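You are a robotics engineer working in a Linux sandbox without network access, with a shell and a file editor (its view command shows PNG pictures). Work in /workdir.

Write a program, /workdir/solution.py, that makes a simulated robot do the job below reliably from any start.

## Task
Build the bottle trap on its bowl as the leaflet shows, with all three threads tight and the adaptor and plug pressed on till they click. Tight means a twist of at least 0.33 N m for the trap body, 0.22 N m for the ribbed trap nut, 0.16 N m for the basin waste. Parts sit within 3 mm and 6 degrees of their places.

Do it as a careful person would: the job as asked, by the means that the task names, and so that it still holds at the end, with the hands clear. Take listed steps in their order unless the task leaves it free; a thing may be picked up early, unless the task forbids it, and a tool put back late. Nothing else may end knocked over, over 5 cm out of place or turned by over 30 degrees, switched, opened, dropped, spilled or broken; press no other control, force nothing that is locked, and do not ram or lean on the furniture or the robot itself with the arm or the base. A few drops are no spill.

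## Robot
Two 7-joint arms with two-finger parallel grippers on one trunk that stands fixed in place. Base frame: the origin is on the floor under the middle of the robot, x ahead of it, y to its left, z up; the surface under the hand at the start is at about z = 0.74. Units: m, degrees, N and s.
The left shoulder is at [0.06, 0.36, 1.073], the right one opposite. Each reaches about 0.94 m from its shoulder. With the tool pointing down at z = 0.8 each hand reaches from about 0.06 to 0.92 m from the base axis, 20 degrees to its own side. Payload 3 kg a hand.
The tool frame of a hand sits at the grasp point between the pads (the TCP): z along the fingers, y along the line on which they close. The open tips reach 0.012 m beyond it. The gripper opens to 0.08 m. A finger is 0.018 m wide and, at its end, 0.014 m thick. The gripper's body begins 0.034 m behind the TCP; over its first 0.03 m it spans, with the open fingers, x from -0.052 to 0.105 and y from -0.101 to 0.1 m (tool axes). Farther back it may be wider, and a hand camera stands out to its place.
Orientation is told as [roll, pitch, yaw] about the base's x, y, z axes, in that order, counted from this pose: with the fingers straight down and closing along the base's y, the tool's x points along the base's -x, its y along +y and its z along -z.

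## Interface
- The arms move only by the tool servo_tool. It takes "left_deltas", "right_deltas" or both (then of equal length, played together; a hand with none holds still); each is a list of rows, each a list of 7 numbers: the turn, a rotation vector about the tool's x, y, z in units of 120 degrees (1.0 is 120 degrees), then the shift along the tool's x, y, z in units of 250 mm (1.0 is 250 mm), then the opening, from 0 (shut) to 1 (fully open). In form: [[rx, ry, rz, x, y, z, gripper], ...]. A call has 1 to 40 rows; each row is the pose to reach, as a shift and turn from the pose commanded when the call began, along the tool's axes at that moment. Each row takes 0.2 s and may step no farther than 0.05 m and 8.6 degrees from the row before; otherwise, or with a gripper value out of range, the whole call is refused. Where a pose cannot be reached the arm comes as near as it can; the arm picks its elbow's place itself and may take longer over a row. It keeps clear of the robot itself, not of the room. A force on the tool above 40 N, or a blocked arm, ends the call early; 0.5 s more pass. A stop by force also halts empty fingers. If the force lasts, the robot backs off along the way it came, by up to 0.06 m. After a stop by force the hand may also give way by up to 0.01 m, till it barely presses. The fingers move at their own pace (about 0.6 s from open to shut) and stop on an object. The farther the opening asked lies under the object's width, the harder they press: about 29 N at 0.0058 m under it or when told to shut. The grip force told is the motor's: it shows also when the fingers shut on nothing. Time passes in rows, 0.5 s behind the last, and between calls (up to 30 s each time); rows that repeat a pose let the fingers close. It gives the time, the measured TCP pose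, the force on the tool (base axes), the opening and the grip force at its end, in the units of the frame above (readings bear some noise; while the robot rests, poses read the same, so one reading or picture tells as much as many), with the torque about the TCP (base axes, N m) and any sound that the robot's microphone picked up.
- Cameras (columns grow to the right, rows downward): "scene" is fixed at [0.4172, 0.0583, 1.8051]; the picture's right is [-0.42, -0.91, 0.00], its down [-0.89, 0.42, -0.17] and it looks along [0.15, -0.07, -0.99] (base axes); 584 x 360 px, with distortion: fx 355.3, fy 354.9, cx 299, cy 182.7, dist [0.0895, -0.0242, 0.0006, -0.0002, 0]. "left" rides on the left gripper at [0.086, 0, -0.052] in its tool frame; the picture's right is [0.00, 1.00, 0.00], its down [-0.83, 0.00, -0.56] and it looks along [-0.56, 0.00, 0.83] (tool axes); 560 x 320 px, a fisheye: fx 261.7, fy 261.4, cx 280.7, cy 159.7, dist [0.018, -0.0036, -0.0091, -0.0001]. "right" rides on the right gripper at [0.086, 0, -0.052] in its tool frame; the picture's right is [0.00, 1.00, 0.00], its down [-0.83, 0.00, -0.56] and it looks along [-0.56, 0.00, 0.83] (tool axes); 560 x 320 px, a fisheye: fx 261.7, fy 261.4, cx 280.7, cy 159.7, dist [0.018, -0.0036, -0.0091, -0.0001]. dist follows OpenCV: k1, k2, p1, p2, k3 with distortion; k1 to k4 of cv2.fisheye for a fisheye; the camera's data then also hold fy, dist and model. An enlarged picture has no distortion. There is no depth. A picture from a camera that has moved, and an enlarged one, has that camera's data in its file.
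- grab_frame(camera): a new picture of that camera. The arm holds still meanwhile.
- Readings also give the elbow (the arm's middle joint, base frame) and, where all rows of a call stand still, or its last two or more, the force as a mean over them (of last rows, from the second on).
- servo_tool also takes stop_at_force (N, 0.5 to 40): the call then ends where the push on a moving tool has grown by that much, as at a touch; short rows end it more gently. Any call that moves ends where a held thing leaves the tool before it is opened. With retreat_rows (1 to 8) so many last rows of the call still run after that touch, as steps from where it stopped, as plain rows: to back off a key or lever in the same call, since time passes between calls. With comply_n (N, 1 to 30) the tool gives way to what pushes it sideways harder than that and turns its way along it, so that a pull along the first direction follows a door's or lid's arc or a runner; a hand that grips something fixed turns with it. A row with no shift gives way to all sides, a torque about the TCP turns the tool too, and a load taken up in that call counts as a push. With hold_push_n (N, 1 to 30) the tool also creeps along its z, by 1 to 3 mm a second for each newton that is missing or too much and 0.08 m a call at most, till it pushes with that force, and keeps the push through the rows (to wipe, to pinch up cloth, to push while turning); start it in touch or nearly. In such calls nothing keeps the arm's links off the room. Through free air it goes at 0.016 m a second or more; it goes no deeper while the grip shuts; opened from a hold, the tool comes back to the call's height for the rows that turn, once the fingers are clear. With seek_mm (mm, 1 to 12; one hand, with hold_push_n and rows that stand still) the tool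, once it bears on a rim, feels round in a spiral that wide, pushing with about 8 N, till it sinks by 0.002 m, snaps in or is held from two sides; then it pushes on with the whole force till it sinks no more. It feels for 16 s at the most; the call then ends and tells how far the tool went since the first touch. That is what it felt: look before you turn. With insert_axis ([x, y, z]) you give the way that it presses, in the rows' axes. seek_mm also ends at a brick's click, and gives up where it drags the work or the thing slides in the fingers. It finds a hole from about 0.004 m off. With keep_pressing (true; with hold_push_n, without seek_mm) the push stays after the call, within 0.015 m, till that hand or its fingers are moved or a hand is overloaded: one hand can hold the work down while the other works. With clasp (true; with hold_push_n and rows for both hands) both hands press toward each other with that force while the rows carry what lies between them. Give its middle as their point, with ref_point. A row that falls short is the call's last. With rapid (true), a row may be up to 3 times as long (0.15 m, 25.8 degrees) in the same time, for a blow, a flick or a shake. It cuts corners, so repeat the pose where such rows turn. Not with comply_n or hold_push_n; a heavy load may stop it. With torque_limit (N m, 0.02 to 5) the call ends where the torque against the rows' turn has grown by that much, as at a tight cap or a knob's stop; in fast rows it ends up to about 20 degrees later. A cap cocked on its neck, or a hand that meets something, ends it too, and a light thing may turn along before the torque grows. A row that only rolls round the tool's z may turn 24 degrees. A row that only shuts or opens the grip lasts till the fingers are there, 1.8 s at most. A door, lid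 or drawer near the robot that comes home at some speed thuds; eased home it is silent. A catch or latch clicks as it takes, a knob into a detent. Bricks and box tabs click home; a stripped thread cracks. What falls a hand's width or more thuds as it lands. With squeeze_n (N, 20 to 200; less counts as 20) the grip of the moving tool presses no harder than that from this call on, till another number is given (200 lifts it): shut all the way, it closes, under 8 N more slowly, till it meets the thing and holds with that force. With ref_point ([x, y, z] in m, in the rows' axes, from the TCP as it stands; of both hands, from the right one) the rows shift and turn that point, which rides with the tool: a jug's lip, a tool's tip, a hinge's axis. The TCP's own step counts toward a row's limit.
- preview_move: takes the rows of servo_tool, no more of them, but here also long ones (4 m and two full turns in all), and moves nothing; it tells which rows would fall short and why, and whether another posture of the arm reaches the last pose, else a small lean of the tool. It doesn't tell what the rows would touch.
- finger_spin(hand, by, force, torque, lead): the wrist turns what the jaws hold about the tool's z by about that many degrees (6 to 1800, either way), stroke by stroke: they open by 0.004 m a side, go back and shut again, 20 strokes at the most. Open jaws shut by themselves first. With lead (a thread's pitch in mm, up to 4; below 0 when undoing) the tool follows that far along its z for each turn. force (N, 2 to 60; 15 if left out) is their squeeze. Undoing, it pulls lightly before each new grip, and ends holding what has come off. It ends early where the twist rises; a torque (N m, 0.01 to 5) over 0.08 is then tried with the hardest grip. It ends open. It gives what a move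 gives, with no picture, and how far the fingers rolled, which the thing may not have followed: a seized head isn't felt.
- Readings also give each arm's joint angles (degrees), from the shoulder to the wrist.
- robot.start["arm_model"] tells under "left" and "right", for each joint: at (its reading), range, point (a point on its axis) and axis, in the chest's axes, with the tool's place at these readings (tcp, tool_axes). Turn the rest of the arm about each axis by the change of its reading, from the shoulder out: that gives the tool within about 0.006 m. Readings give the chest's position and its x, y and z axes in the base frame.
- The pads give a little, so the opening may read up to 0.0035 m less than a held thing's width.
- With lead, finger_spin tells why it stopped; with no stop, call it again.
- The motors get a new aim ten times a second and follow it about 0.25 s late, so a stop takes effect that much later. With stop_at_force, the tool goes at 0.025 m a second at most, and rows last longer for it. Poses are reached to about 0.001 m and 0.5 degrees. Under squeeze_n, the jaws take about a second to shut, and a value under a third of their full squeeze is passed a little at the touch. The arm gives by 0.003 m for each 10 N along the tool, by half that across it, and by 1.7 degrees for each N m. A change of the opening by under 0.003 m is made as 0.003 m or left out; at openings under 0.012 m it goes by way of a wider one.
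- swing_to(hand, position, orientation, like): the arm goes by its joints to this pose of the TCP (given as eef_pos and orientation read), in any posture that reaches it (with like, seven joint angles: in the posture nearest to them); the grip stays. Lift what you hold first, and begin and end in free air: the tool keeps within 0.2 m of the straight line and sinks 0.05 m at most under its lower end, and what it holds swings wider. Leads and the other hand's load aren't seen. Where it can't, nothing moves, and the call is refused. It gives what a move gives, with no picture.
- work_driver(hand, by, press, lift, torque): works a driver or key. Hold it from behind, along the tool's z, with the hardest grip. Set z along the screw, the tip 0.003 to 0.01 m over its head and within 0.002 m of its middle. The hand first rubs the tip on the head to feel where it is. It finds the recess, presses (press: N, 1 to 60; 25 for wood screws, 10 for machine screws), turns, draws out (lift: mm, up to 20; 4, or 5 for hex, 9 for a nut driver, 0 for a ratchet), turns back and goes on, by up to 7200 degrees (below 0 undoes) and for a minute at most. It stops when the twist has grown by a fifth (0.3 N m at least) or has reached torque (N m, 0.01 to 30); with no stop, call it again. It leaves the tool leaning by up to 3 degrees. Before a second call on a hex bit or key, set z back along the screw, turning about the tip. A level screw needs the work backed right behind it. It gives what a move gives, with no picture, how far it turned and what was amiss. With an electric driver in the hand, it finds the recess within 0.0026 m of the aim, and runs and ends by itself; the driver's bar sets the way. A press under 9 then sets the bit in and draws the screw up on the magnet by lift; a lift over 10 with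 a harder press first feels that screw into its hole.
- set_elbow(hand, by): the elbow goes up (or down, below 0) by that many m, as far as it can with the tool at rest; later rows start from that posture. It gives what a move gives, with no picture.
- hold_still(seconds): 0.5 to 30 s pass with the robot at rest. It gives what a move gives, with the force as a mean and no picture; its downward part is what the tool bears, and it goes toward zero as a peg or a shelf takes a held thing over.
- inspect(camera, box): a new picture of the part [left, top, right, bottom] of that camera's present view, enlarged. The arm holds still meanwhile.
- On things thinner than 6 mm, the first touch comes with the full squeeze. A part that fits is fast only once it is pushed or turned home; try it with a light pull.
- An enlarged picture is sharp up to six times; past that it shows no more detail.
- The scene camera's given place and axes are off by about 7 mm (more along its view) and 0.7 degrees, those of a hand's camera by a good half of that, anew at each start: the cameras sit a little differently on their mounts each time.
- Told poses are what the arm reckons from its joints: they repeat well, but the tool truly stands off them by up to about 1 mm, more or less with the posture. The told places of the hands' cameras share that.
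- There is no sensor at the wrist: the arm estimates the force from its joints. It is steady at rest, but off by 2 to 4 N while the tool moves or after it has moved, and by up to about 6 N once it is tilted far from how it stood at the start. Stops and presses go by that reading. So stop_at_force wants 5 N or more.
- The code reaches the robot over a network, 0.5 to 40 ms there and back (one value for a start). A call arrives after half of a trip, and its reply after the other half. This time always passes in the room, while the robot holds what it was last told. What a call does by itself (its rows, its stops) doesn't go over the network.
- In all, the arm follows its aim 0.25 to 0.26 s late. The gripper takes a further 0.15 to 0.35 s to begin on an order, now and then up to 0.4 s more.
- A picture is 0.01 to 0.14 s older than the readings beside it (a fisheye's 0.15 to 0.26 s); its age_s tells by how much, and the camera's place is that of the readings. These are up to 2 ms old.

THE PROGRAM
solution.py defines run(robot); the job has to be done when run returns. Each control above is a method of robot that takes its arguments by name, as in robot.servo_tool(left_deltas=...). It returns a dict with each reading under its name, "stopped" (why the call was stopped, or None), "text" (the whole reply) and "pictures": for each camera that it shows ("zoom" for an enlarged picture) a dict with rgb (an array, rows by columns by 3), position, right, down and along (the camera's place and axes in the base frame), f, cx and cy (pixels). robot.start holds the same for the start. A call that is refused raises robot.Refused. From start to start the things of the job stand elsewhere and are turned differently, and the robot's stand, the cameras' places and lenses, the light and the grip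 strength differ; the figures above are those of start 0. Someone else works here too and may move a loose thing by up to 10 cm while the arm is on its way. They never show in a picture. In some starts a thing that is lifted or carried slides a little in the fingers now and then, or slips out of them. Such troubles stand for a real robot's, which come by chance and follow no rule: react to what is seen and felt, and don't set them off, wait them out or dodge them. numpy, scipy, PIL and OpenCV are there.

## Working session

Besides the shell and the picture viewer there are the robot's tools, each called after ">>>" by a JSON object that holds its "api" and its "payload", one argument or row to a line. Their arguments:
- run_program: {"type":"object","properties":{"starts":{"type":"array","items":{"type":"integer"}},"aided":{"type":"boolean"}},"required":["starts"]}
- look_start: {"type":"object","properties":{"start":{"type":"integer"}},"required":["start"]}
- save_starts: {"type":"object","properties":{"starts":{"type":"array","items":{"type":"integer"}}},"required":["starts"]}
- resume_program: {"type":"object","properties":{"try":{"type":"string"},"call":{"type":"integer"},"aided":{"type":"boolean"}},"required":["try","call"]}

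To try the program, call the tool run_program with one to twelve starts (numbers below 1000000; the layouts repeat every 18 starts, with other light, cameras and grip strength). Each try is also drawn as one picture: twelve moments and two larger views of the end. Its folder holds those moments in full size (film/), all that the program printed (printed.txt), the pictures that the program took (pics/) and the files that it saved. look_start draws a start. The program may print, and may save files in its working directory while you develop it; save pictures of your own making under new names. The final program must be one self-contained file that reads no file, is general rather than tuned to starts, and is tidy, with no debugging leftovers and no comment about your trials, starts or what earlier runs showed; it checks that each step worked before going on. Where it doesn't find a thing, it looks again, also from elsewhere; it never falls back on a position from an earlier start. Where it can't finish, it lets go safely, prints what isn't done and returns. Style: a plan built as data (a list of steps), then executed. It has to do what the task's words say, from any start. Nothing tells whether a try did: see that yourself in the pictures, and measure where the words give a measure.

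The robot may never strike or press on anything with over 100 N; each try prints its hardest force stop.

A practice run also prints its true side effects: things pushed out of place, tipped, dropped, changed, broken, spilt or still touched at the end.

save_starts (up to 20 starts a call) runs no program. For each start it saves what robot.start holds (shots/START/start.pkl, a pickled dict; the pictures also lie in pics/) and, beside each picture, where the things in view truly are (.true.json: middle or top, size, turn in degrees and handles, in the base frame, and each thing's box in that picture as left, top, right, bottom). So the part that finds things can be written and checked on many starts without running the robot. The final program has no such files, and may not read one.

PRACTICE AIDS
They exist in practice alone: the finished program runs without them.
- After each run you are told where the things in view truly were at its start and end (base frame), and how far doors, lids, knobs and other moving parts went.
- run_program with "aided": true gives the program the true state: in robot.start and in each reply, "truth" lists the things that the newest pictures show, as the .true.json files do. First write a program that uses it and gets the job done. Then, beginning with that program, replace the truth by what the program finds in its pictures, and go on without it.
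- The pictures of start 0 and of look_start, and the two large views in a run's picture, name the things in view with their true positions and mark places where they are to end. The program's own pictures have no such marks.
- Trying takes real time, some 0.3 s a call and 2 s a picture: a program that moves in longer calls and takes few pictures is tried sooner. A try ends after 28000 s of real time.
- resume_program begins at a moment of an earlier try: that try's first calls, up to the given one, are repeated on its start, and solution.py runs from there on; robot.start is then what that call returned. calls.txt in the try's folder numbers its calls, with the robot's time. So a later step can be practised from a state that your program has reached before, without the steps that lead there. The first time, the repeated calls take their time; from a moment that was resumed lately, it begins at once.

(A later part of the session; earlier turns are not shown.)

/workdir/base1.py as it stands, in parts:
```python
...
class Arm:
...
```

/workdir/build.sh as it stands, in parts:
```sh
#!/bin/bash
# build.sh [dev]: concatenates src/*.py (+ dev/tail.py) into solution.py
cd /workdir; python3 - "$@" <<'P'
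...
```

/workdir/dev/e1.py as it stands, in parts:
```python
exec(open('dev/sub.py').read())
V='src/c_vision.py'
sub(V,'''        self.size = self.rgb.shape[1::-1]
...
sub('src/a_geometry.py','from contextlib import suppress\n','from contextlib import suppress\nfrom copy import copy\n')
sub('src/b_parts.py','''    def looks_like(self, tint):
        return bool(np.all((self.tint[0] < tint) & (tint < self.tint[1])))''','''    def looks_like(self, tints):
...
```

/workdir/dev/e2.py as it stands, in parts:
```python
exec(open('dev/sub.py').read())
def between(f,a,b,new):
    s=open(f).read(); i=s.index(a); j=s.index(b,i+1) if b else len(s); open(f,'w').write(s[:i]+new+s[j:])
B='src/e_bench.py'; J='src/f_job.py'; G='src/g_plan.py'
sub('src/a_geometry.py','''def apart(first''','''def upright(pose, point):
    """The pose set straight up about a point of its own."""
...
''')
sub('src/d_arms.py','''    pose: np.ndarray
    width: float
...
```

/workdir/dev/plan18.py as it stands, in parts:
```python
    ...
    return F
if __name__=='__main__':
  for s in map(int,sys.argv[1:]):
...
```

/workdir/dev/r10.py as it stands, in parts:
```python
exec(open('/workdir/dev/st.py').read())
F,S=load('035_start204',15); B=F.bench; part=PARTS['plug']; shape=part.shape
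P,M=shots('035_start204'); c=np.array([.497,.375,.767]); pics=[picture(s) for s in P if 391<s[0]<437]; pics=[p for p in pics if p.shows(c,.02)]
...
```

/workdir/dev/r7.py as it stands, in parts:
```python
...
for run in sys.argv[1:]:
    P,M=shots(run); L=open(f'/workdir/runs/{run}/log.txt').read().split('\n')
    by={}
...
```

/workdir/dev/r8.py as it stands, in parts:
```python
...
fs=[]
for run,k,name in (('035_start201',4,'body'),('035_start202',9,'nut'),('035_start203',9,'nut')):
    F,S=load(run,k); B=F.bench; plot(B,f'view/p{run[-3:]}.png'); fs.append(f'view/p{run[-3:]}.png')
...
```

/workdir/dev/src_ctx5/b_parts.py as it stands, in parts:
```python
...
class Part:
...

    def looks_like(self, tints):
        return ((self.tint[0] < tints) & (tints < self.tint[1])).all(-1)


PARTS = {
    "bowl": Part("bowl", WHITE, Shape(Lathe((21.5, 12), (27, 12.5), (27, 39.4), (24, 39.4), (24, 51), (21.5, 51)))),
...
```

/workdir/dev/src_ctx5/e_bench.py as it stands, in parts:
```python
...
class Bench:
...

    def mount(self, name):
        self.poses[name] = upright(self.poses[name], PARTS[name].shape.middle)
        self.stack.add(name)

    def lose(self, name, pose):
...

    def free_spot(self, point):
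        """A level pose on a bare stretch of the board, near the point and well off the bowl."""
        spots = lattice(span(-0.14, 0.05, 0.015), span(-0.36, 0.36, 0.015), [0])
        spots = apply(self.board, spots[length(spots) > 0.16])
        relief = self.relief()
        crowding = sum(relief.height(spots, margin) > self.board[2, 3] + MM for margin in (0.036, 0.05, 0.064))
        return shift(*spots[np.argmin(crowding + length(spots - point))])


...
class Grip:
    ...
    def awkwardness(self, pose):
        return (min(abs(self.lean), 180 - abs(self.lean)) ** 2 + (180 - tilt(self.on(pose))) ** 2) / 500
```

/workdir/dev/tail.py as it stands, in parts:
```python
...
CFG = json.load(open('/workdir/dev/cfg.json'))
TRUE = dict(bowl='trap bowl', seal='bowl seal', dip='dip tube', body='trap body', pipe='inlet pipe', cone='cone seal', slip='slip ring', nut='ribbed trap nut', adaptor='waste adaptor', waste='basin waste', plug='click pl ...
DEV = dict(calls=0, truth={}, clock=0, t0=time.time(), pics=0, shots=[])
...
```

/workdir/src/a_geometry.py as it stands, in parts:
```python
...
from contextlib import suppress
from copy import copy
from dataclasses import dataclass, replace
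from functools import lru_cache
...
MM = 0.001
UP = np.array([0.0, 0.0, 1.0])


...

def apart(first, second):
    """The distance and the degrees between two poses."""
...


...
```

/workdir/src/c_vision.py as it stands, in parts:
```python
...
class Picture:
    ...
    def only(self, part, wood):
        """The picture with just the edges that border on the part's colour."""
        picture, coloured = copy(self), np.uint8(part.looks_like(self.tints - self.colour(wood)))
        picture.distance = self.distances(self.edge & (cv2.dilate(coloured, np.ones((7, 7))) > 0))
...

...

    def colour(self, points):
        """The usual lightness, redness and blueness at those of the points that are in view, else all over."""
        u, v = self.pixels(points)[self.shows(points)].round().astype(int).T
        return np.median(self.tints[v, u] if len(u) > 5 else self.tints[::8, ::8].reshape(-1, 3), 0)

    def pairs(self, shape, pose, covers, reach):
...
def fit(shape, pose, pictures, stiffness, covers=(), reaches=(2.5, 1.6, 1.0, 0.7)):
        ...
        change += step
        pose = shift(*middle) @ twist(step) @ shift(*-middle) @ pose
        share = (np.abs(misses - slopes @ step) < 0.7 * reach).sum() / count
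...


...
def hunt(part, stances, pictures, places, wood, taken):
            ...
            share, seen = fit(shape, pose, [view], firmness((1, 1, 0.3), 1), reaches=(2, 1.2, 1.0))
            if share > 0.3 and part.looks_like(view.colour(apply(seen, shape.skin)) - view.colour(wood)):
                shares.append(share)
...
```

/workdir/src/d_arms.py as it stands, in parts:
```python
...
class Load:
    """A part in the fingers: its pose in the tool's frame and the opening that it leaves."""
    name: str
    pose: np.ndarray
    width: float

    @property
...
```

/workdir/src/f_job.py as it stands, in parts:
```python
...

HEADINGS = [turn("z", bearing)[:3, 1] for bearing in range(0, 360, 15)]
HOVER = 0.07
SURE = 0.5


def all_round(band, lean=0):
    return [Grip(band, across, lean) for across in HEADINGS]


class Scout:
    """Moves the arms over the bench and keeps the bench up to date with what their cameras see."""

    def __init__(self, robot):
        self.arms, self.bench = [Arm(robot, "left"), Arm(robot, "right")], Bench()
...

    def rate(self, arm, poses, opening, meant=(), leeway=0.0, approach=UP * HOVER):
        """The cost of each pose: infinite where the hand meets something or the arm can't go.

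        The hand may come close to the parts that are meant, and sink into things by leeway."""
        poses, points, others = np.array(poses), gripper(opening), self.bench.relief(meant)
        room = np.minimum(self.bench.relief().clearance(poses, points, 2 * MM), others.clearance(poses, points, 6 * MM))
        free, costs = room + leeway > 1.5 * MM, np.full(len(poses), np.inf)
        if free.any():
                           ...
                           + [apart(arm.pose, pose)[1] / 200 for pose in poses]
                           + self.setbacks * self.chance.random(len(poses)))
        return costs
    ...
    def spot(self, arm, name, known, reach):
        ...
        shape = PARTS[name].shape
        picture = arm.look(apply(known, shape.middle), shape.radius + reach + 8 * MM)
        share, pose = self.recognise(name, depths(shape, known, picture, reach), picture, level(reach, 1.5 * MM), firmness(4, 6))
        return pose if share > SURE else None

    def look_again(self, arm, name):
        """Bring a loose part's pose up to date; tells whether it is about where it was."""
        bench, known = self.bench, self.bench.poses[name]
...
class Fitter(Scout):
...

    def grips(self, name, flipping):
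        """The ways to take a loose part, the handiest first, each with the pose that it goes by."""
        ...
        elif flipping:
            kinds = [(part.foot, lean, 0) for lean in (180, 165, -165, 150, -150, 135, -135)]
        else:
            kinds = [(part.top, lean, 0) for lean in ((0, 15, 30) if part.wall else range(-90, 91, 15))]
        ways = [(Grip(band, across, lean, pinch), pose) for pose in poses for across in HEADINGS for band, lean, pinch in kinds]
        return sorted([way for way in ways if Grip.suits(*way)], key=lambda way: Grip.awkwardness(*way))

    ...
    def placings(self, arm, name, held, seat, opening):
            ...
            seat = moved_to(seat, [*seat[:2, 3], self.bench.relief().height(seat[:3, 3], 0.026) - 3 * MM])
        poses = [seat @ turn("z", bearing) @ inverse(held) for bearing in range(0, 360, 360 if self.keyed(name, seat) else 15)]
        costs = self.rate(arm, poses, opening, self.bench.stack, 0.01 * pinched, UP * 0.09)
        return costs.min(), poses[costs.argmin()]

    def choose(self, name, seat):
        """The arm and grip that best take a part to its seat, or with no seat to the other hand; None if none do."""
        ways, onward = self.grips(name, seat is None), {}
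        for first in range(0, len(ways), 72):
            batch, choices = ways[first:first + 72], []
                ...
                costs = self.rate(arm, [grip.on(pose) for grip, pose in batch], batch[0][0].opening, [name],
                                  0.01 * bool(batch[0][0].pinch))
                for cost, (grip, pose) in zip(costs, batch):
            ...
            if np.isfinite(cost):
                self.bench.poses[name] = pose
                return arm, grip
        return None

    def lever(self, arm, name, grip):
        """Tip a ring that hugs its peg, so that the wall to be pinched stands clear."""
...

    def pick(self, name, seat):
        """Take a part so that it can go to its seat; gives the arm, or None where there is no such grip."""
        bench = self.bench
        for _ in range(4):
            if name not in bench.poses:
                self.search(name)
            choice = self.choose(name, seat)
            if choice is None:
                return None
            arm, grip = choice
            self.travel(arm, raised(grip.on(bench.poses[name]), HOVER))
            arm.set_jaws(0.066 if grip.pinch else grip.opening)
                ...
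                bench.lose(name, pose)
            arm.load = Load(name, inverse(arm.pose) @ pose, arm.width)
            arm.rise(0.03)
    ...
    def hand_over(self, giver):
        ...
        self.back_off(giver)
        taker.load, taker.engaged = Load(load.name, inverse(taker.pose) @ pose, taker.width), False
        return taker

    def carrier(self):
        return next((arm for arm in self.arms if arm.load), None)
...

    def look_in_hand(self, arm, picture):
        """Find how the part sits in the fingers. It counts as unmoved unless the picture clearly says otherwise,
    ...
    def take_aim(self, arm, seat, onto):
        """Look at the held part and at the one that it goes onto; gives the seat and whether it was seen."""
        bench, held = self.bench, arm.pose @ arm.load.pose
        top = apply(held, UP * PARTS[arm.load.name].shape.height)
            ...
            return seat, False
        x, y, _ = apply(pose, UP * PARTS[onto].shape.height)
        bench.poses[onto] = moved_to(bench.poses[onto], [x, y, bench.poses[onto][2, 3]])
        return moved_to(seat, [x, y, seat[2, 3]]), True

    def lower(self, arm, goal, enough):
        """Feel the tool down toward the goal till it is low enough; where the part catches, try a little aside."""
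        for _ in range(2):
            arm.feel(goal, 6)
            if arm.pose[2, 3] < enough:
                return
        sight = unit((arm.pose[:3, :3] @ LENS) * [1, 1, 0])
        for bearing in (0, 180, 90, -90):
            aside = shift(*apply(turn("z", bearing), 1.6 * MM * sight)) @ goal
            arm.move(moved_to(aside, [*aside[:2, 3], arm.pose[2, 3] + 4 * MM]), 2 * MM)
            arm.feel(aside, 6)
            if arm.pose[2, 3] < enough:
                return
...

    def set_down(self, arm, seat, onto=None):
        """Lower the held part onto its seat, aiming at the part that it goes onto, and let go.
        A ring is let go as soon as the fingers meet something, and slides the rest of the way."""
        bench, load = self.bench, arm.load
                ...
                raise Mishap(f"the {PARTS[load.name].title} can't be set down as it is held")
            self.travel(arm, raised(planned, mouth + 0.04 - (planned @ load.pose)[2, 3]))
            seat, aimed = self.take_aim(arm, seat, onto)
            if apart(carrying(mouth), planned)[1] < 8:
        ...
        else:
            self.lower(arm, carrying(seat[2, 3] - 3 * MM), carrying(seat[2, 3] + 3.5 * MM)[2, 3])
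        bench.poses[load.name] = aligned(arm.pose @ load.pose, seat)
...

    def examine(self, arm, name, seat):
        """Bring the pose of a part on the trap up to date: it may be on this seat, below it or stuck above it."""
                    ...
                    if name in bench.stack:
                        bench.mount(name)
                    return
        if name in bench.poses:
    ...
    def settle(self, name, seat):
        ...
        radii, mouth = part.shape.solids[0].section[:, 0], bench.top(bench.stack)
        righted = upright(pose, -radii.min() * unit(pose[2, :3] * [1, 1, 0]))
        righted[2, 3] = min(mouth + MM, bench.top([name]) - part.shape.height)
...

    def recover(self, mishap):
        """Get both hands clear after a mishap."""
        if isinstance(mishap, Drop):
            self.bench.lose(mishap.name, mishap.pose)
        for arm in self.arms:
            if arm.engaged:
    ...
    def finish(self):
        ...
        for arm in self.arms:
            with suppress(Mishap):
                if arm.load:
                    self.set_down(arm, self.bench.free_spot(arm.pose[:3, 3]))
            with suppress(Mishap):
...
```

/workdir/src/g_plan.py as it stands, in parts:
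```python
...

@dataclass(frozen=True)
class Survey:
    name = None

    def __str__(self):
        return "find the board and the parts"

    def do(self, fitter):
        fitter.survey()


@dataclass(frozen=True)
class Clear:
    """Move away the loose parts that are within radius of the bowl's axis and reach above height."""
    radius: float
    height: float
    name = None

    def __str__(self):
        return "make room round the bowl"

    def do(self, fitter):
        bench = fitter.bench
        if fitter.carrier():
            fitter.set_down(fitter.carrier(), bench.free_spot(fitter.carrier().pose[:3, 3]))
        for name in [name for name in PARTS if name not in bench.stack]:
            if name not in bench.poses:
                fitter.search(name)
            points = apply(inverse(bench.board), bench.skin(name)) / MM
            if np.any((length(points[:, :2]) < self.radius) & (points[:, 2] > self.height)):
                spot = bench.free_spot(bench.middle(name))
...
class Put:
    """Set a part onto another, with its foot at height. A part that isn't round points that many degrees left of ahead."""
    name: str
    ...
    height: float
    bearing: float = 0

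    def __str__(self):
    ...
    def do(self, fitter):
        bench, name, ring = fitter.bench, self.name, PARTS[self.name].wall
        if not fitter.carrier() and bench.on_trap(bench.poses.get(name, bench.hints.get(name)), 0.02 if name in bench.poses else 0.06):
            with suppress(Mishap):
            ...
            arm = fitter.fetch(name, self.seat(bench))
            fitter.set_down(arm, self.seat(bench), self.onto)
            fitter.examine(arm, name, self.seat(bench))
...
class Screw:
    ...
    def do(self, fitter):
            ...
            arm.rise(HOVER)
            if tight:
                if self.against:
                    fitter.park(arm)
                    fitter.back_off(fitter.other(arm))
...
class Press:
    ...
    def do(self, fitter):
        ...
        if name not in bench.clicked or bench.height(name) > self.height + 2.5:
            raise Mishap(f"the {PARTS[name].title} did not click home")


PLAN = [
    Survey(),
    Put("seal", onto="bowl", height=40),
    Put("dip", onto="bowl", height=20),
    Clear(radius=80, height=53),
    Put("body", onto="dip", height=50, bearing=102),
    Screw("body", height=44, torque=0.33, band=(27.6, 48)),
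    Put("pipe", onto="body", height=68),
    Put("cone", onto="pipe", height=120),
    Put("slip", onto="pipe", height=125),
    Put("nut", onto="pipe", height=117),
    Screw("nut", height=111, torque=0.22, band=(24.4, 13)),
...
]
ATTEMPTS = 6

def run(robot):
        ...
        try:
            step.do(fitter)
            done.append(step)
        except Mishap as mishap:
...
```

View /workdir/view/a.png

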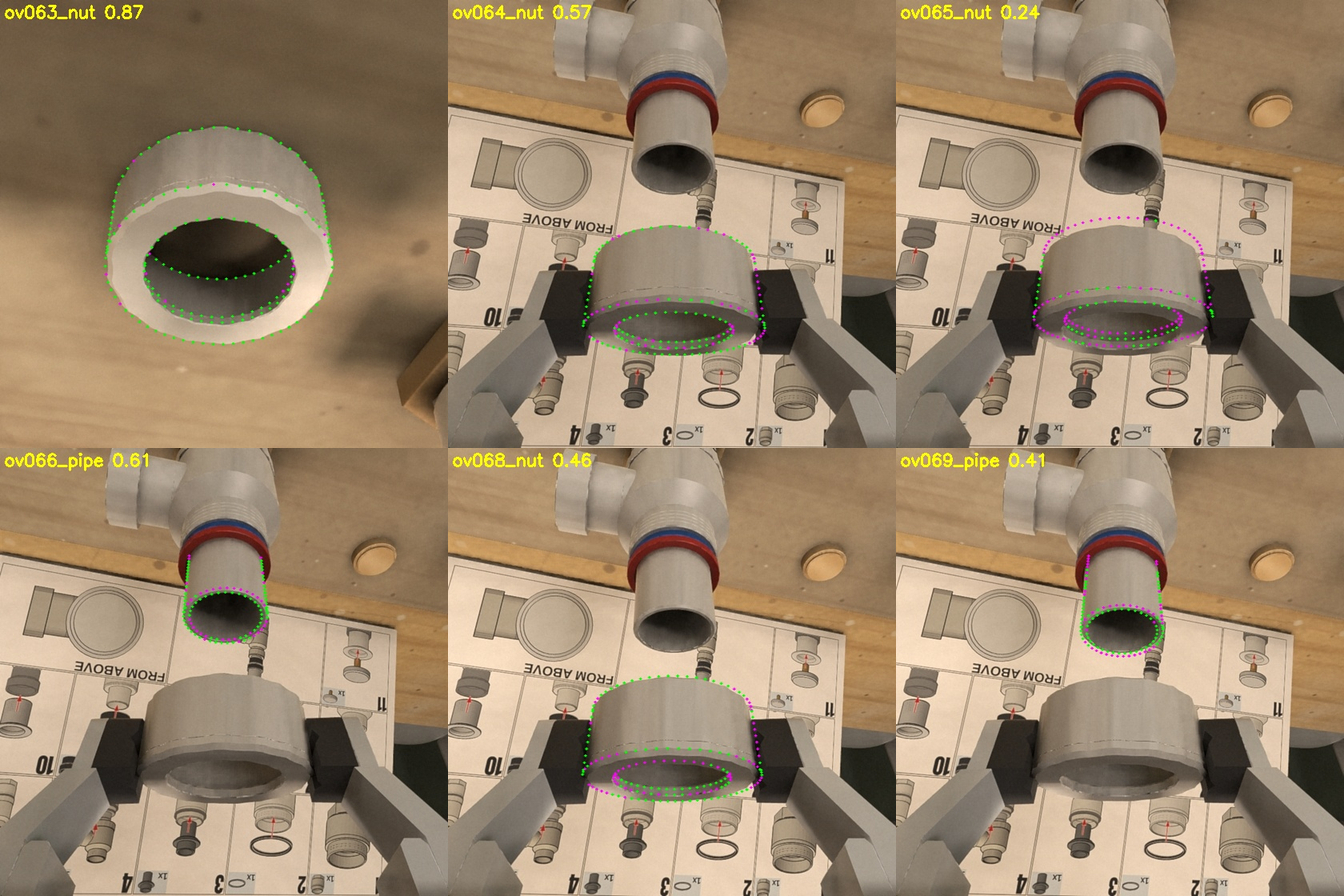

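```bash
cd /workdir && cp -r src dev/src_ctx6 && cat dev/sub.py && python3 - <<'E'
exec(open('dev/sub.py').read())
A,B,C,D,E_,F,G=['src/'+f for f in ('a_geometry.py','b_parts.py','c_vision.py','d_arms.py','e_bench.py','f_job.py','g_plan.py')]
sub(A,"from copy import copy\n","from copy import copy, deepcopy\n")
sub(A,'''def apart(first, second):''','''def about(point, motion):
    """The motion carried out about a point instead of the origin."""
    return shift(*point) @ motion @ shift(*-point)


def apart(first, second):''')
sub(C,'''    def colour(self, points):
        """The usual lightness, redness and blueness at those of the points that are in view, else all over."""
        u, v = self.pixels(points)[self.shows(points)].round().astype(int).T
        return np.median(self.tints[v, u] if len(u) > 5 else self.tints[::8, ::8].reshape(-1, 3), 0)
''','''    def colours(self, points):
        """The lightness, redness and blueness at those of the points that are in view, else all over."""
        u, v = self.pixels(points)[self.shows(points)].round().astype(int).T
        return self.tints[v, u] if len(u) > 5 else self.tints[::8, ::8].reshape(-1, 3)

    def coloured(self, part, tints, wood):
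        """Which of these tints, taken against the wood's, are like the part's."""
        tints = tints - np.median(self.colours(wood), 0)
        return ((part.tint[0] < tints) & (tints < part.tint[1])).all(-1)
''')
sub(C,"np.uint8(part.looks_like(self.tints - self.colour(wood)))","np.uint8(self.coloured(part, self.tints, wood))")
sub(C,"part.looks_like(view.colour(apply(seen, shape.skin)) - view.colour(wood)):","view.coloured(part, view.colours(apply(seen, shape.skin)), wood).mean() > 0.3:")
sub(C,"pose = shift(*middle) @ twist(step) @ shift(*-middle) @ pose","pose = about(middle, twist(step)) @ pose")
sub(B,'''

    def looks_like(self, tints):
        return ((self.tint[0] < tints) & (tints < self.tint[1])).all(-1)
''','\n')
sub(D,'''    """A part in the fingers: its pose in the tool's frame and the opening that it leaves."""
    name: str
    pose: np.ndarray
    width: float
''','''    """A part in the fingers: its pose in the tool's frame, the opening that it leaves, and where it was taken."""
    name: str
    pose: np.ndarray
    width: float
    taken: np.ndarray
''')
sub(E_,'''    def mount(self, name):
        self.poses[name] = upright(self.poses[name], PARTS[name].shape.middle)
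        self.stack.add(name)
''','''    def mount(self, name, height):
        """Take down a part as mounted: upright and, if it is about there, with its foot at that height (mm)."""
        self.poses[name] = upright(self.poses[name], PARTS[name].shape.middle)
        if abs(height - self.height(name)) < 4:
            self.poses[name] = raised(self.poses[name], (height - self.height(name)) * MM)
        self.stack.add(name)
''')
sub(E_,'''    def free_spot(self, point):
        """A level pose on a bare stretch of the board, near the point and well off the bowl."""
        spots = lattice(span(-0.14, 0.05, 0.015), span(-0.36, 0.36, 0.015), [0])
        spots = apply(self.board, spots[length(spots) > 0.16])
        relief = self.relief()
        crowding = sum(relief.height(spots, margin) > self.board[2, 3] + MM for margin in (0.036, 0.05, 0.064))
        return shift(*spots[np.argmin(crowding + length(spots - point))])
''','''    def free_spot(self, side):
        """A level pose on a bare stretch of the board, well off the bowl, handy for both arms and more so on that side."""
        spots = lattice(span(-0.135, 0.03, 0.015), span(-0.36, 0.36, 0.015), [0])
        spots = apply(self.board, spots[length(spots) > 0.16])
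        relief = self.relief()
        crowding = sum(weight * (relief.height(spots, margin) > self.board[2, 3] + height) for margin, height, weight in (
            (0.036, MM, 1), (0.05, MM, 0.3), (0.064, 0.015, 0.2), (0.09, 0.03, 0.1), (0.12, 0.03, 0.1)))
        return shift(*spots[np.argmin(crowding + length(spots - [0.45, 0.1 * side, TABLE]))])
''')
sub(F,'''HEADINGS = [turn("z", bearing)[:3, 1] for bearing in range(0, 360, 15)]
HOVER = 0.07
SURE = 0.5


def all_round(band, lean=0):
    return [Grip(band, across, lean) for across in HEADINGS]
''','''HOVER = 0.07
SURE = 0.5
ROOMY, TIGHT = 6 * MM, 2 * MM


def headings(step=15):
    return [turn("z", bearing)[:3, 1] for bearing in range(0, 360, step)]


def all_round(band, lean=0):
    return [Grip(band, across, lean) for across in headings()]
''')
sub(F,'''    def rate(self, arm, poses, opening, meant=(), leeway=0.0, approach=UP * HOVER):
        """The cost of each pose: infinite where the hand meets something or the arm can't go.

        The hand may come close to the parts that are meant, and sink into things by leeway."""
        poses, points, others = np.array(poses), gripper(opening), self.bench.relief(meant)
        room = np.minimum(self.bench.relief().clearance(poses, points, 2 * MM), others.clearance(poses, points, 6 * MM))
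''','''    def rate(self, arm, poses, opening, meant=(), leeway=0.0, approach=UP * HOVER, margin=ROOMY):
        """The cost of each pose: infinite where the hand meets something or the arm can't go.

        The hand keeps the margin from all but the parts that are meant, and may sink into things by leeway."""
        poses, points, others = np.array(poses), gripper(opening), self.bench.relief(meant)
        room = np.minimum(self.bench.relief().clearance(poses, points, TIGHT), others.clearance(poses, points, margin))
''')
sub(F,"+ self.setbacks * self.chance.random(len(poses)))","+ min(self.setbacks, 3) * self.chance.random(len(poses)))")
sub(F,'''        picture = arm.look(apply(known, shape.middle), shape.radius + reach + 8 * MM)
        share, pose = self.recognise(name, depths(shape, known, picture, reach), picture, level(reach, 1.5 * MM), firmness(4, 6))
''','''        picture = arm.look(apply(known, shape.middle), shape.radius + reach + 8 * MM)
        guesses = depths(shape, known, picture, reach)
        if PARTS[name].wall:
            guesses += [about(known[:3, 3], twist([0, 0, 0, *0.2 * axis])) @ known for axis in headings(45)]
        share, pose = self.recognise(name, guesses, picture, level(reach, 1.5 * MM), firmness(4, 6))
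''')
sub(F,'''    def grips(self, name, flipping):''','''    def grips(self, name, flipping, step):''')
sub(F,'''            kinds = [(part.foot, lean, 0) for lean in (180, 165, -165, 150, -150, 135, -135)]''','''            kinds = [(part.foot, lean, 0) for lean in (180, 165, -165, 150, -150, 135, -135) if part.foot]''')
sub(F,'''        ways = [(Grip(band, across, lean, pinch), pose) for pose in poses for across in HEADINGS for band, lean, pinch in kinds]''',
'''        ways = [(Grip(band, across, lean, pinch), pose)
                for pose in poses for across in headings(step) for band, lean, pinch in kinds]''')
sub(F,'''        poses = [seat @ turn("z", bearing) @ inverse(held) for bearing in range(0, 360, 360 if self.keyed(name, seat) else 15)]
''','''        poses = [about(apply(seat, PARTS[name].shape.middle), turn("z", bearing)) @ seat @ inverse(held)
                 for bearing in range(0, 360, 360 if self.keyed(name, seat) else 15)]
''')
sub(F,'''    def choose(self, name, seat):
        """The arm and grip that best take a part to its seat, or with no seat to the other hand; None if none do."""
        ways, onward = self.grips(name, seat is None), {}
''','''    def choose(self, name, seat=None, flipping=False, margin=ROOMY):
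        """The arm and grip that best take a part, and on to its seat if one is given; None if none do."""
        ways, onward = self.grips(name, flipping, 15 if margin == ROOMY else 5), {}
''')
sub(F,'''                                  0.01 * bool(batch[0][0].pinch))''','''                                  0.01 * bool(batch[0][0].pinch), margin=margin)''')
sub(F,'''    def pick(self, name, seat):
        """Take a part so that it can go to its seat; gives the arm, or None where there is no such grip."""
        bench = self.bench
        for _ in range(4):
            if name not in bench.poses:
                self.search(name)
            choice = self.choose(name, seat)
            if choice is None:
                return None
            arm, grip = choice
''','''    def make_way(self, name):
        """Move the nearest neighbour of a part that no hand can take."""
        bench = self.bench
        gaps = {other: length(bench.middle(other) - bench.middle(name)) for other in bench.loose() if other != name}
        for other in sorted(gaps, key=gaps.get):
            if gaps[other] < 0.14 and self.choose(other):
                return self.put_aside(self.pick(other))
        bench.lose(name, bench.poses[name])
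        raise Mishap(f"there is no way to take the {PARTS[name].title}")

    def pick(self, name, seat=None):
        """Take a part: if it can be done, so that it can go straight to its seat. Gives the arm."""
        bench = self.bench
        for _ in range(5):
            if name not in bench.poses:
                self.search(name)
            choice = next(filter(None, (self.choose(name, goal, flipping, margin) for margin in (ROOMY, TIGHT)
                                        for goal, flipping in ((seat, False), (None, False), (None, True)))), None)
            if choice is None:
                self.make_way(name)
                continue
            arm, grip = choice
''')
sub(F,"arm.load = Load(name, inverse(arm.pose) @ pose, arm.width)","arm.load = Load(name, inverse(arm.pose) @ pose, arm.width, pose)")
sub(F,"taker.load, taker.engaged = Load(load.name, inverse(taker.pose) @ pose, taker.width), False","taker.load, taker.engaged = replace(load, pose=inverse(taker.pose) @ pose, width=taker.width), False")
s=open(F).read(); a=s.index("    def carrier(self):"); b=s.index("    def look_in_hand(")
s=s[:a]+'''    def can_place(self, arm, seat):
        return np.isfinite(self.placings(arm, arm.load.name, arm.load.pose, seat, arm.load.opening)[0])

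    def fetch(self, name, seat):
        """Get a part into a hand that can bring it to its seat; gives that arm.

        One that is taken by its foot goes from hand to hand. One that can't go there at once is first put aside."""
        for _ in range(3):
            arm = self.pick(name, seat)
            if arm.load.pose[2, 2] > 0.5:
                arm = self.hand_over(arm)
            if self.can_place(arm, seat):
                return arm
            self.put_aside(arm)
        raise Mishap(f"there is no way to bring the {PARTS[name].title} to its place")

'''+s[b:]; open(F,'w').write(s)
sub(F,'''        x, y, _ = apply(pose, UP * PARTS[onto].shape.height)
        bench.poses[onto] = moved_to(bench.poses[onto], [x, y, bench.poses[onto][2, 3]])
        return moved_to(seat, [x, y, seat[2, 3]]), True

    def lower(self, arm, goal, enough):
        """Feel the tool down toward the goal till it is low enough; where the part catches, try a little aside."""
        for _ in range(2):
            arm.feel(goal, 6)
            if arm.pose[2, 3] < enough:
                return
        sight = unit((arm.pose[:3, :3] @ LENS) * [1, 1, 0])
        for bearing in (0, 180, 90, -90):
            aside = shift(*apply(turn("z", bearing), 1.6 * MM * sight)) @ goal
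            arm.move(moved_to(aside, [*aside[:2, 3], arm.pose[2, 3] + 4 * MM]), 2 * MM)
            arm.feel(aside, 6)
''','''        change, sight = (apply(pose, UP * PARTS[onto].shape.height) - mouth) * LEVEL, unit(mouth - picture.pose[:3, 3])
        doubt = max(0, 1 - (sight[2] / length(sight * LEVEL)) ** 2)
        bench.poses[onto] = shift(*change - doubt * unit(sight * LEVEL) * (change @ unit(sight * LEVEL))) @ bench.poses[onto]
        return moved_to(seat, [*bench.poses[onto][:2, 3], seat[2, 3]]), True

    def lower(self, arm, goal, enough):
        """Feel the tool down toward the goal till it is low enough. Where the part catches, try a little aside,
        mostly along the line of sight."""
        sight = unit((arm.pose[:3, :3] @ LENS) * LEVEL)
        for along, across in ((0, 0), (0, 0), (2, 0), (-2, 0), (1, 1.7), (-1, 1.7), (-1, -1.7), (1, -1.7), (4, 0), (-4, 0)):
            aside = shift(*(along * sight + across * np.cross(UP, sight)) * MM) @ goal
            if along:
                arm.move(raised(arm.aim, 4 * MM), 4 * MM)
                arm.move(moved_to(aside, [*aside[:2, 3], arm.aim[2, 3]]), 4 * MM)
            arm.feel(aside, 6)
''')
sub(F,'''"""Look at the held part and at the one that it goes onto; gives the seat and whether it was seen."""''',
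'''"""Look at the held part and at the one that it goes onto; gives the seat and whether it was seen.
        The flatter the view, the less it counts along its line of sight."""''')
sub(A,"UP = np.array([0.0, 0.0, 1.0])\n","UP, LEVEL = np.array([0.0, 0.0, 1.0]), np.array([1.0, 1.0, 0.0])\n")
sub(F,'''    def set_down(self, arm, seat, onto=None):
        """Lower the held part onto its seat, aiming at the part that it goes onto, and let go.
''','''    def set_down(self, arm, seat, fall, onto=None):
        """Lower the held part to within fall of its seat, aiming at the part that it goes onto, and let go.
''')
sub(F,'''            self.travel(arm, raised(planned, mouth + 0.04 - (planned @ load.pose)[2, 3]))
''','''            seat = raised(planned @ load.pose, seat[2, 3] - (planned @ load.pose)[2, 3])
            self.travel(arm, raised(seat, mouth + 0.04 - seat[2, 3]) @ inverse(load.pose))
''')
sub(F,"carrying(seat[2, 3] + 3.5 * MM)[2, 3])","carrying(seat[2, 3] + fall)[2, 3])")
sub(F,'''    def examine(self, arm, name, seat):''','''    def put_aside(self, arm):
        """Set the held part down on a bare spot: upright if the hand allows, else the way that it lay."""
        spot, shape, taken = self.bench.free_spot(arm.sign), PARTS[arm.load.name].shape, arm.load.taken
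        lying = spot @ shift(*-apply(taken, shape.middle)[:2], -apply(taken, shape.skin)[:, 2].min()) @ taken
        self.set_down(arm, spot if self.can_place(arm, spot) else lying, 0.012)

    def examine(self, arm, name, seat):''')
sub(F,'''                    bench.poses[name] = pose
                    if name in bench.stack:
                        bench.mount(name)
                    return
''','''                    bench.poses[name] = upright(pose, shape.middle) if name in bench.stack else pose
                    return
''')
sub(F,"unit(pose[2, :3] * [1, 1, 0])","unit(pose[2, :3] * LEVEL)")
s=open(F).read(); a=s.index("    def recover(self, mishap):")
s=s[:a]+'''    def free_hands(self):
        """Let go of the trap and put down whatever is still held."""
        for arm in self.arms:
            if arm.engaged:
                self.back_off(arm)
        for arm in self.arms:
            if arm.load:
                self.put_aside(arm)

    def finish(self):
        with suppress(Mishap):
            self.free_hands()
        for arm in self.arms:
            with suppress(Mishap):
                self.park(arm)
'''; open(F,'w').write(s)
s=open(G).read(); a=s.index("@dataclass(frozen=True)\nclass Clear"); b=s.index("@dataclass(frozen=True)\nclass Put")
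s=s[:a]+'''@dataclass(frozen=True)
class Clear:
    """Move the parts that the growing trap would wall in, and those that its outlet would sweep away:
    it passes within radius of the bowl's axis, above height."""
    radius: float
    height: float
    name = None

    def __str__(self):
        return "make room round the bowl"

    def in_the_way(self, fitter):
        foresight = copy(fitter)
        bench = foresight.bench = deepcopy(fitter.bench)
        for step in [step for step in PLAN if isinstance(step, Put)]:
            points = apply(inverse(bench.board), bench.skin(step.name)) / MM
            swept = np.any((length(points[:, :2]) < self.radius) & (points[:, 2] > self.height))
            if swept or not (foresight.choose(step.name) or foresight.choose(step.name, flipping=True)):
                yield step.name
            bench.poses[step.name] = bench.seat("bowl", step.height) @ turn("z", -90)

    def do(self, fitter):
        for name in PARTS:
            if name not in fitter.bench.poses:
                fitter.search(name)
        for name in list(self.in_the_way(fitter)):
            fitter.put_aside(fitter.pick(name))


'''+s[b:]; open(G,'w').write(s)
sub(G,'''    """Set a part onto another, with its foot at height. A part that isn't round points that many degrees left of ahead."""''',
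'''    """Set a part onto another, with its foot at height; it may slide the last mm of fall by itself.
    A part that isn't round points bearing degrees left of ahead."""''')
sub(G,"    bearing: float = 0\n","    fall: float = 3.5\n    bearing: float = 0\n")
sub(G,"if not fitter.carrier() and bench.on_trap(","if bench.on_trap(")
sub(G,"fitter.set_down(arm, self.seat(bench), self.onto)","fitter.set_down(arm, self.seat(bench), self.fall * MM, self.onto)")
sub(G,"        bench.mount(name)\n","        bench.mount(name, self.height)\n")
sub(G,'''            if tight:
''','''            if tight:
                bench.mount(name, self.height)
''')
sub(G,'''did not click home")
''','''did not click home")
        bench.mount(name, self.height)
''')
sub(G,'''    Put("seal", onto="bowl", height=40),
    Put("dip", onto="bowl", height=20),
    Clear(radius=80, height=53),
''','''    Clear(radius=80, height=53),
    Put("seal", onto="bowl", height=40),
    Put("dip", onto="bowl", height=20),
''')
sub(G,'onto="body", height=68)','onto="body", height=68, fall=12)')
sub(G,'onto="pipe", height=117)','onto="pipe", height=117, fall=15)')
sub(G,"ATTEMPTS = 6","ATTEMPTS = 8")
sub(G,'''            step.do(fitter)
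''','''            fitter.free_hands()
            step.do(fitter)
''')
sub(G,'''            with suppress(Mishap):
                fitter.recover(mishap)
''','''            if isinstance(mishap, Drop):
                fitter.bench.lose(mishap.name, mishap.pose)
''')
sub('dev/tail.py',"""def choose(self, name, seat):
    c = _choose(self, name, seat); log('choose', name, c and""","""def choose(self, name, seat=None, flipping=False, margin=ROOMY):
    c = _choose(self, name, seat, flipping, margin); log('choose', name, 'seat' * (seat is not None), 'flip' * flipping, 'tight' * (margin < ROOMY), c and""")
E
./build.sh tail; grep -n 'HEADINGS\|carrier\|looks_like\|\.colour(' src/*
```

```text
def sub(f,a,b):
    f='/workdir/src/'+f if '/' not in f else f
    s=open(f).read(); assert s.count(a)==1,(f,a[:60],s.count(a)); open(f,'w').write(s.replace(a,b))
1794 solution.py
```

```bash
cd /workdir && nproc && cat > dev/r11.py <<'E'
exec(open('/workdir/dev/st.py').read())
TRUE = dict(bowl='trap bowl', seal='bowl seal', dip='dip tube', body='trap body', pipe='inlet pipe', cone='cone seal', slip='slip ring', nut='ribbed trap nut', adaptor='waste adaptor', waste='basin waste', plug='click plug')
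run=sys.argv[1]; F,S=load(run,1); B=F.bench; known=dict(B.poses)
P,M=shots(run); L=open(f'/workdir/runs/{run}/log.txt').read().split('\n')
a=int([l for l in L if 'calibrated left' in l][0][1:].split()[0]); b=int([l for l in L if 'hunt ' in l][0][1:].split()[0])
pics=[picture(s) for s in P if a<s[0]<=b]; B.poses={'bowl':known['bowl']}
places = apply(B.board, lattice(span(-0.27, 0.27, 0.09), span(-0.54, 0.54, 0.09), [0])); line=run[-3:]
for name in list(PARTS)[1:]:
    part=PARTS[name]; st=[p for p in part.shape.resting([]) if (tilt(p)<1 if part.shape.round else 80<tilt(p)<100)]
    f=hunt(part,st,pics,places,B.wood(),B.taken); t=S['truth'][TRUE[name]]
    line+=f" {name}:"+','.join(f"{s:.2f}{'' if length(err(name,p,t))<10 else '!'}" for s,p in f[:3] if s>0)
    if t['tilt']<5 or name=='body': B.poses[name]=known[name]
B.poses=known; t0=time.time(); print(line, list(PLAN[1].in_the_way(F)), round(time.time()-t0), (B.free_spot(1)-B.board)[:2,3]*1e3, (B.free_spot(-1)-B.board)[:2,3]*1e3)
E
ls runs | grep ^035 | OMP_NUM_THREADS=1 xargs -P 4 -n 1 python3 dev/r11.py
```

```text
2
201 cone:0.78 slip:0.62 adaptor:0.64 seal:0.64 pipe:0.75 body:0.55 dip: waste:0.71 nut:0.74,0.17!,0.16! plug:0.50 ['pipe'] 8 [-79.7 165.2] [ -39.1 -164.9]
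199 cone:0.75 slip:0.50 adaptor:0.63,0.16! seal:0.65 pipe:0.79 body:0.55 dip:0.73 waste:0.72,0.15! nut:0.64,0.17! plug:0.52 [] 9 [-134.   330.4] [ -53.1 -194.8]
198 cone:0.82 slip:0.45 adaptor:0.63,0.15! seal:0.65 pipe:0.63 body:0.52,0.15! dip:0.65 waste:0.62 nut:0.62,0.18!,0.18! plug:0.47 [] 9 [-135.5  104.3] [-135.4   89.3]
202 cone:0.85 slip:0.59 adaptor:0.67 seal:0.66 pipe:0.71 body:0.50 dip:0.70 waste:0.71 nut:0.19!,0.17! plug:0.62,0.17! ['nut'] 8 [-122.   164.5] [ -38.  -165.2]
204 cone:0.78 slip:0.54 adaptor:0.64 seal:0.73 pipe:0.69 body:0.45,0.16!,0.15! dip:0.48 waste:0.65 nut:0.70,0.18!,0.16! plug:0.49 ['pipe'] 9 [-135.3  149.8] [ -52.1 -210.1]
205 cone:0.74 slip:0.63 adaptor:0.57 seal:0.61 pipe:0.75 body:0.36,0.16! dip:0.59 waste:0.69 nut:0.32!,0.18!,0.18! plug:0.51,0.35!,0.33! ['pipe'] 8 [-134.7  135.3] [ -39.1 -164.9]
203 cone:0.79 slip:0.46 adaptor:0.65 seal:0.70 pipe:0.60,0.26! body:0.59 dip:0.57,0.16! waste:0.64 nut:0.62 plug:0.62,0.16! ['nut'] 9 [-135.1  149.9] [-135.1   89.9]
207 cone:0.79 slip:0.55 adaptor:0.64 seal:0.62 pipe:0.72 body:0.36 dip:0.66 waste:0.65,0.15! nut:0.77,0.20! plug:0.49 [] 10 [-40.  209.8] [ -37.7 -165.2]
208 cone:0.75 slip:0.53 adaptor:0.61,0.17! seal:0.60 pipe:0.69,0.21! body:0.47 dip:0.67 waste:0.73 nut:0.75,0.20!,0.18! plug:0.63 [] 9 [-134.2  330.3] [-134.6  165.3]
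209 cone:0.80 slip:0.54 adaptor:0.66 seal:0.67 pipe:0.76,0.20! body:0.52,0.15! dip:0.70 waste:0.69 nut:0.68,0.19!,0.16! plug:0.61,0.16! [] 9 [-134.5  330.2] [ -39.  -164.9]
210 cone:0.80 slip:0.60 adaptor:0.57 seal:0.61 pipe:0.73 body:0.45,0.15! dip:0.56 waste:0.70 nut:0.33,0.17! plug:0.67,0.17! [] 9 [-135.1  104.8] [ -38.6 -165. ]
211 cone:0.79 slip:0.59 adaptor:0.71 seal:0.66 pipe:0.78 body:0.59 dip:0.52 waste:0.73 nut:0.67,0.18!,0.18! plug:0.61 [] 7 [-118.7  330.9] [ -40.  -164.7]
```

```bash
cd /workdir && cat > dev/r12.py <<'E'
exec(open('/workdir/dev/st.py').read())
def dry(F,step,log=print):
    B=F.bench; name=step.name; seat=step.seat(B); out=[]
    for _ in range(3):
        for k,(margin,goal,flip) in enumerate((m,g,f) for m in (ROOMY,TIGHT) for g,f in ((seat,False),(None,False),(None,True))):
            c=F.choose(name,goal,flip,margin)
            if c: break
        if not c: return out+['NOWAY']
        arm,grip=c; pose=B.poses.pop(name); arm.load=Load(name,inverse(grip.on(pose))@pose,grip.opening-.016 if not grip.pinch else .004,pose); out.append(f'{k}{arm.side[0]}{grip.lean}')
        if arm.load.pose[2,2]>.5: arm.load=None; return out+['flip']
        if F.can_place(arm,seat): arm.load=None; return out
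        def sd(arm,seat,fall):
            cost,planned=F.placings(arm,name,arm.load.pose,seat,arm.load.opening); out.append(f'aside{cost:.1f}/{tilt(seat):.0f}'); B.poses[name]=planned@arm.load.pose; arm.load=None
        F.set_down=sd; F.put_aside(arm)
    return out+['LOOP']
if __name__=='__main__':
    F,S=load('035_start201',4); print(dry(F,PLAN[4]))
    for r in ('202','203'): F,S=load('035_start'+r,9); print(dry(F,PLAN[9]))
    rng=np.random.default_rng(int(sys.argv[1]))
    for r in ('201','207','211','203'):
        for k in range(8):
            F,S=load('035_start'+r,4); B=F.bench; del B.poses['body']; R=B.relief(); st=[p for p in PARTS['body'].shape.resting([]) if 80<tilt(p)<100]
            while True:
                p=apply(B.board,np.array([rng.uniform(-.17,.1),rng.uniform(-.38,.38),0]))
                if R.height(p,.05)<.755: break
            B.poses['body']=shift(*p)@st[rng.integers(len(st))]; print(r,(p*1e3)[:2].round(),dry(F,PLAN[4]),flush=True)
E
time python3 dev/r12.py 0
```

```text
['1l-75', 'aside0.1/93', '0l-60']
['3r-15']
['3r0']
201 [ 374. -367.] ['0r-45']
201 [616. 240.] ['1l-90', 'aside0.4/91', '0l60']
201 [373. 175.] ['0l-45']
201 [444. -59.] ['1r-75', 'aside0.1/91', '0r-60']
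201 [ 370. -285.] ['0r-60']
201 [538.  88.] ['4r90', 'aside0.8/0', '0l0']
201 [ 468. -277.] ['0l60']
201 [ 615. -108.] ['1r90', 'aside0.8/0', '0l0']
207 [ 568. -185.] ['0r-30']
207 [ 505. -133.] ['0l-30']
207 [ 655. -257.] ['0r-30']
207 [ 627. -248.] ['0r-30']
207 [ 652. -385.] ['0r-45']
207 [454. -88.] ['0r-30']
207 [ 630. -254.] ['0r-30']
207 [ 524. -279.] ['0r-45']
211 [388. -38.] ['0l60']
211 [ 617. -203.] ['NOWAY']
211 [393.  -1.] ['0r-45']
211 [396.  75.] ['4r90', 'aside0.8/0', '0r0']
211 [406. 260.] ['0l-30']
211 [ 612. -450.] ['NOWAY']
211 [372.  68.] ['0r-45']
211 [ 612. -430.] ['1r-90', 'aside0.5/91', '0r-45']
203 [ 740. -380.] ['0r-45']
203 [ 664. -234.] ['1r-45', 'aside0.9/0', '0r0']
203 [590.  15.] ['1l-75', 'aside0.2/91', '0l60']
203 [ 590. -117.] ['1l-45', 'aside0.9/0', '0r0']
203 [ 742. -320.] ['0r-30']
203 [ 758. -398.] ['0r-30']
203 [ 689. -222.] ['1r-60', 'aside3.3/0', '0r0']
203 [ 768. -334.] ['0r-30']
real	0m47.796s
user	1m25.702s
sys	0m1.396s
```

```bash
cd /workdir && python3 - <<'E'
exec(open('dev/sub.py').read())
sub('f_job.py',"for lean in (180, 165, -165, 150, -150, 135, -135) if part.foot]","for lean in range(90, 271, 15) if part.foot]")
sub('f_job.py',"arm.load.pose[2, 2] > 0.5","arm.load.pose[2, 2] > 0.6")
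sub('e_bench.py',"(min(abs(self.lean), 180 - abs(self.lean)) ** 2","(((self.lean + 90) % 180 - 90) ** 2")
E
./build.sh tail; echo '{"mishaps": 12, "keep": 1, "resume": {}}' > dev/cfg.json
python3 dev/r12.py 0 | grep -v "\['0"
```

```text
1794 solution.py
['1l-75', 'aside0.1/93', '0l-60']
['3r-15']
['3r0']
201 [616. 240.] ['1l-90', 'aside0.4/91', '0l60']
201 [444. -59.] ['1r-75', 'aside0.1/91', '0r-60']
201 [538.  88.] ['4r90', 'aside0.8/0', '0l0']
201 [ 615. -108.] ['1r90', 'aside0.8/0', '0l0']
211 [ 617. -203.] ['NOWAY']
211 [396.  75.] ['4r90', 'aside0.8/0', '0r0']
211 [ 612. -450.] ['NOWAY']
211 [ 612. -430.] ['1r-90', 'aside0.5/91', '0r-45']
203 [ 664. -234.] ['1r-45', 'aside0.9/0', '0r0']
203 [590.  15.] ['1l-75', 'aside0.2/91', '0l60']
203 [ 590. -117.] ['1l-45', 'aside0.9/0', '0r0']
203 [ 689. -222.] ['1r-60', 'aside3.3/0', '0r0']
```

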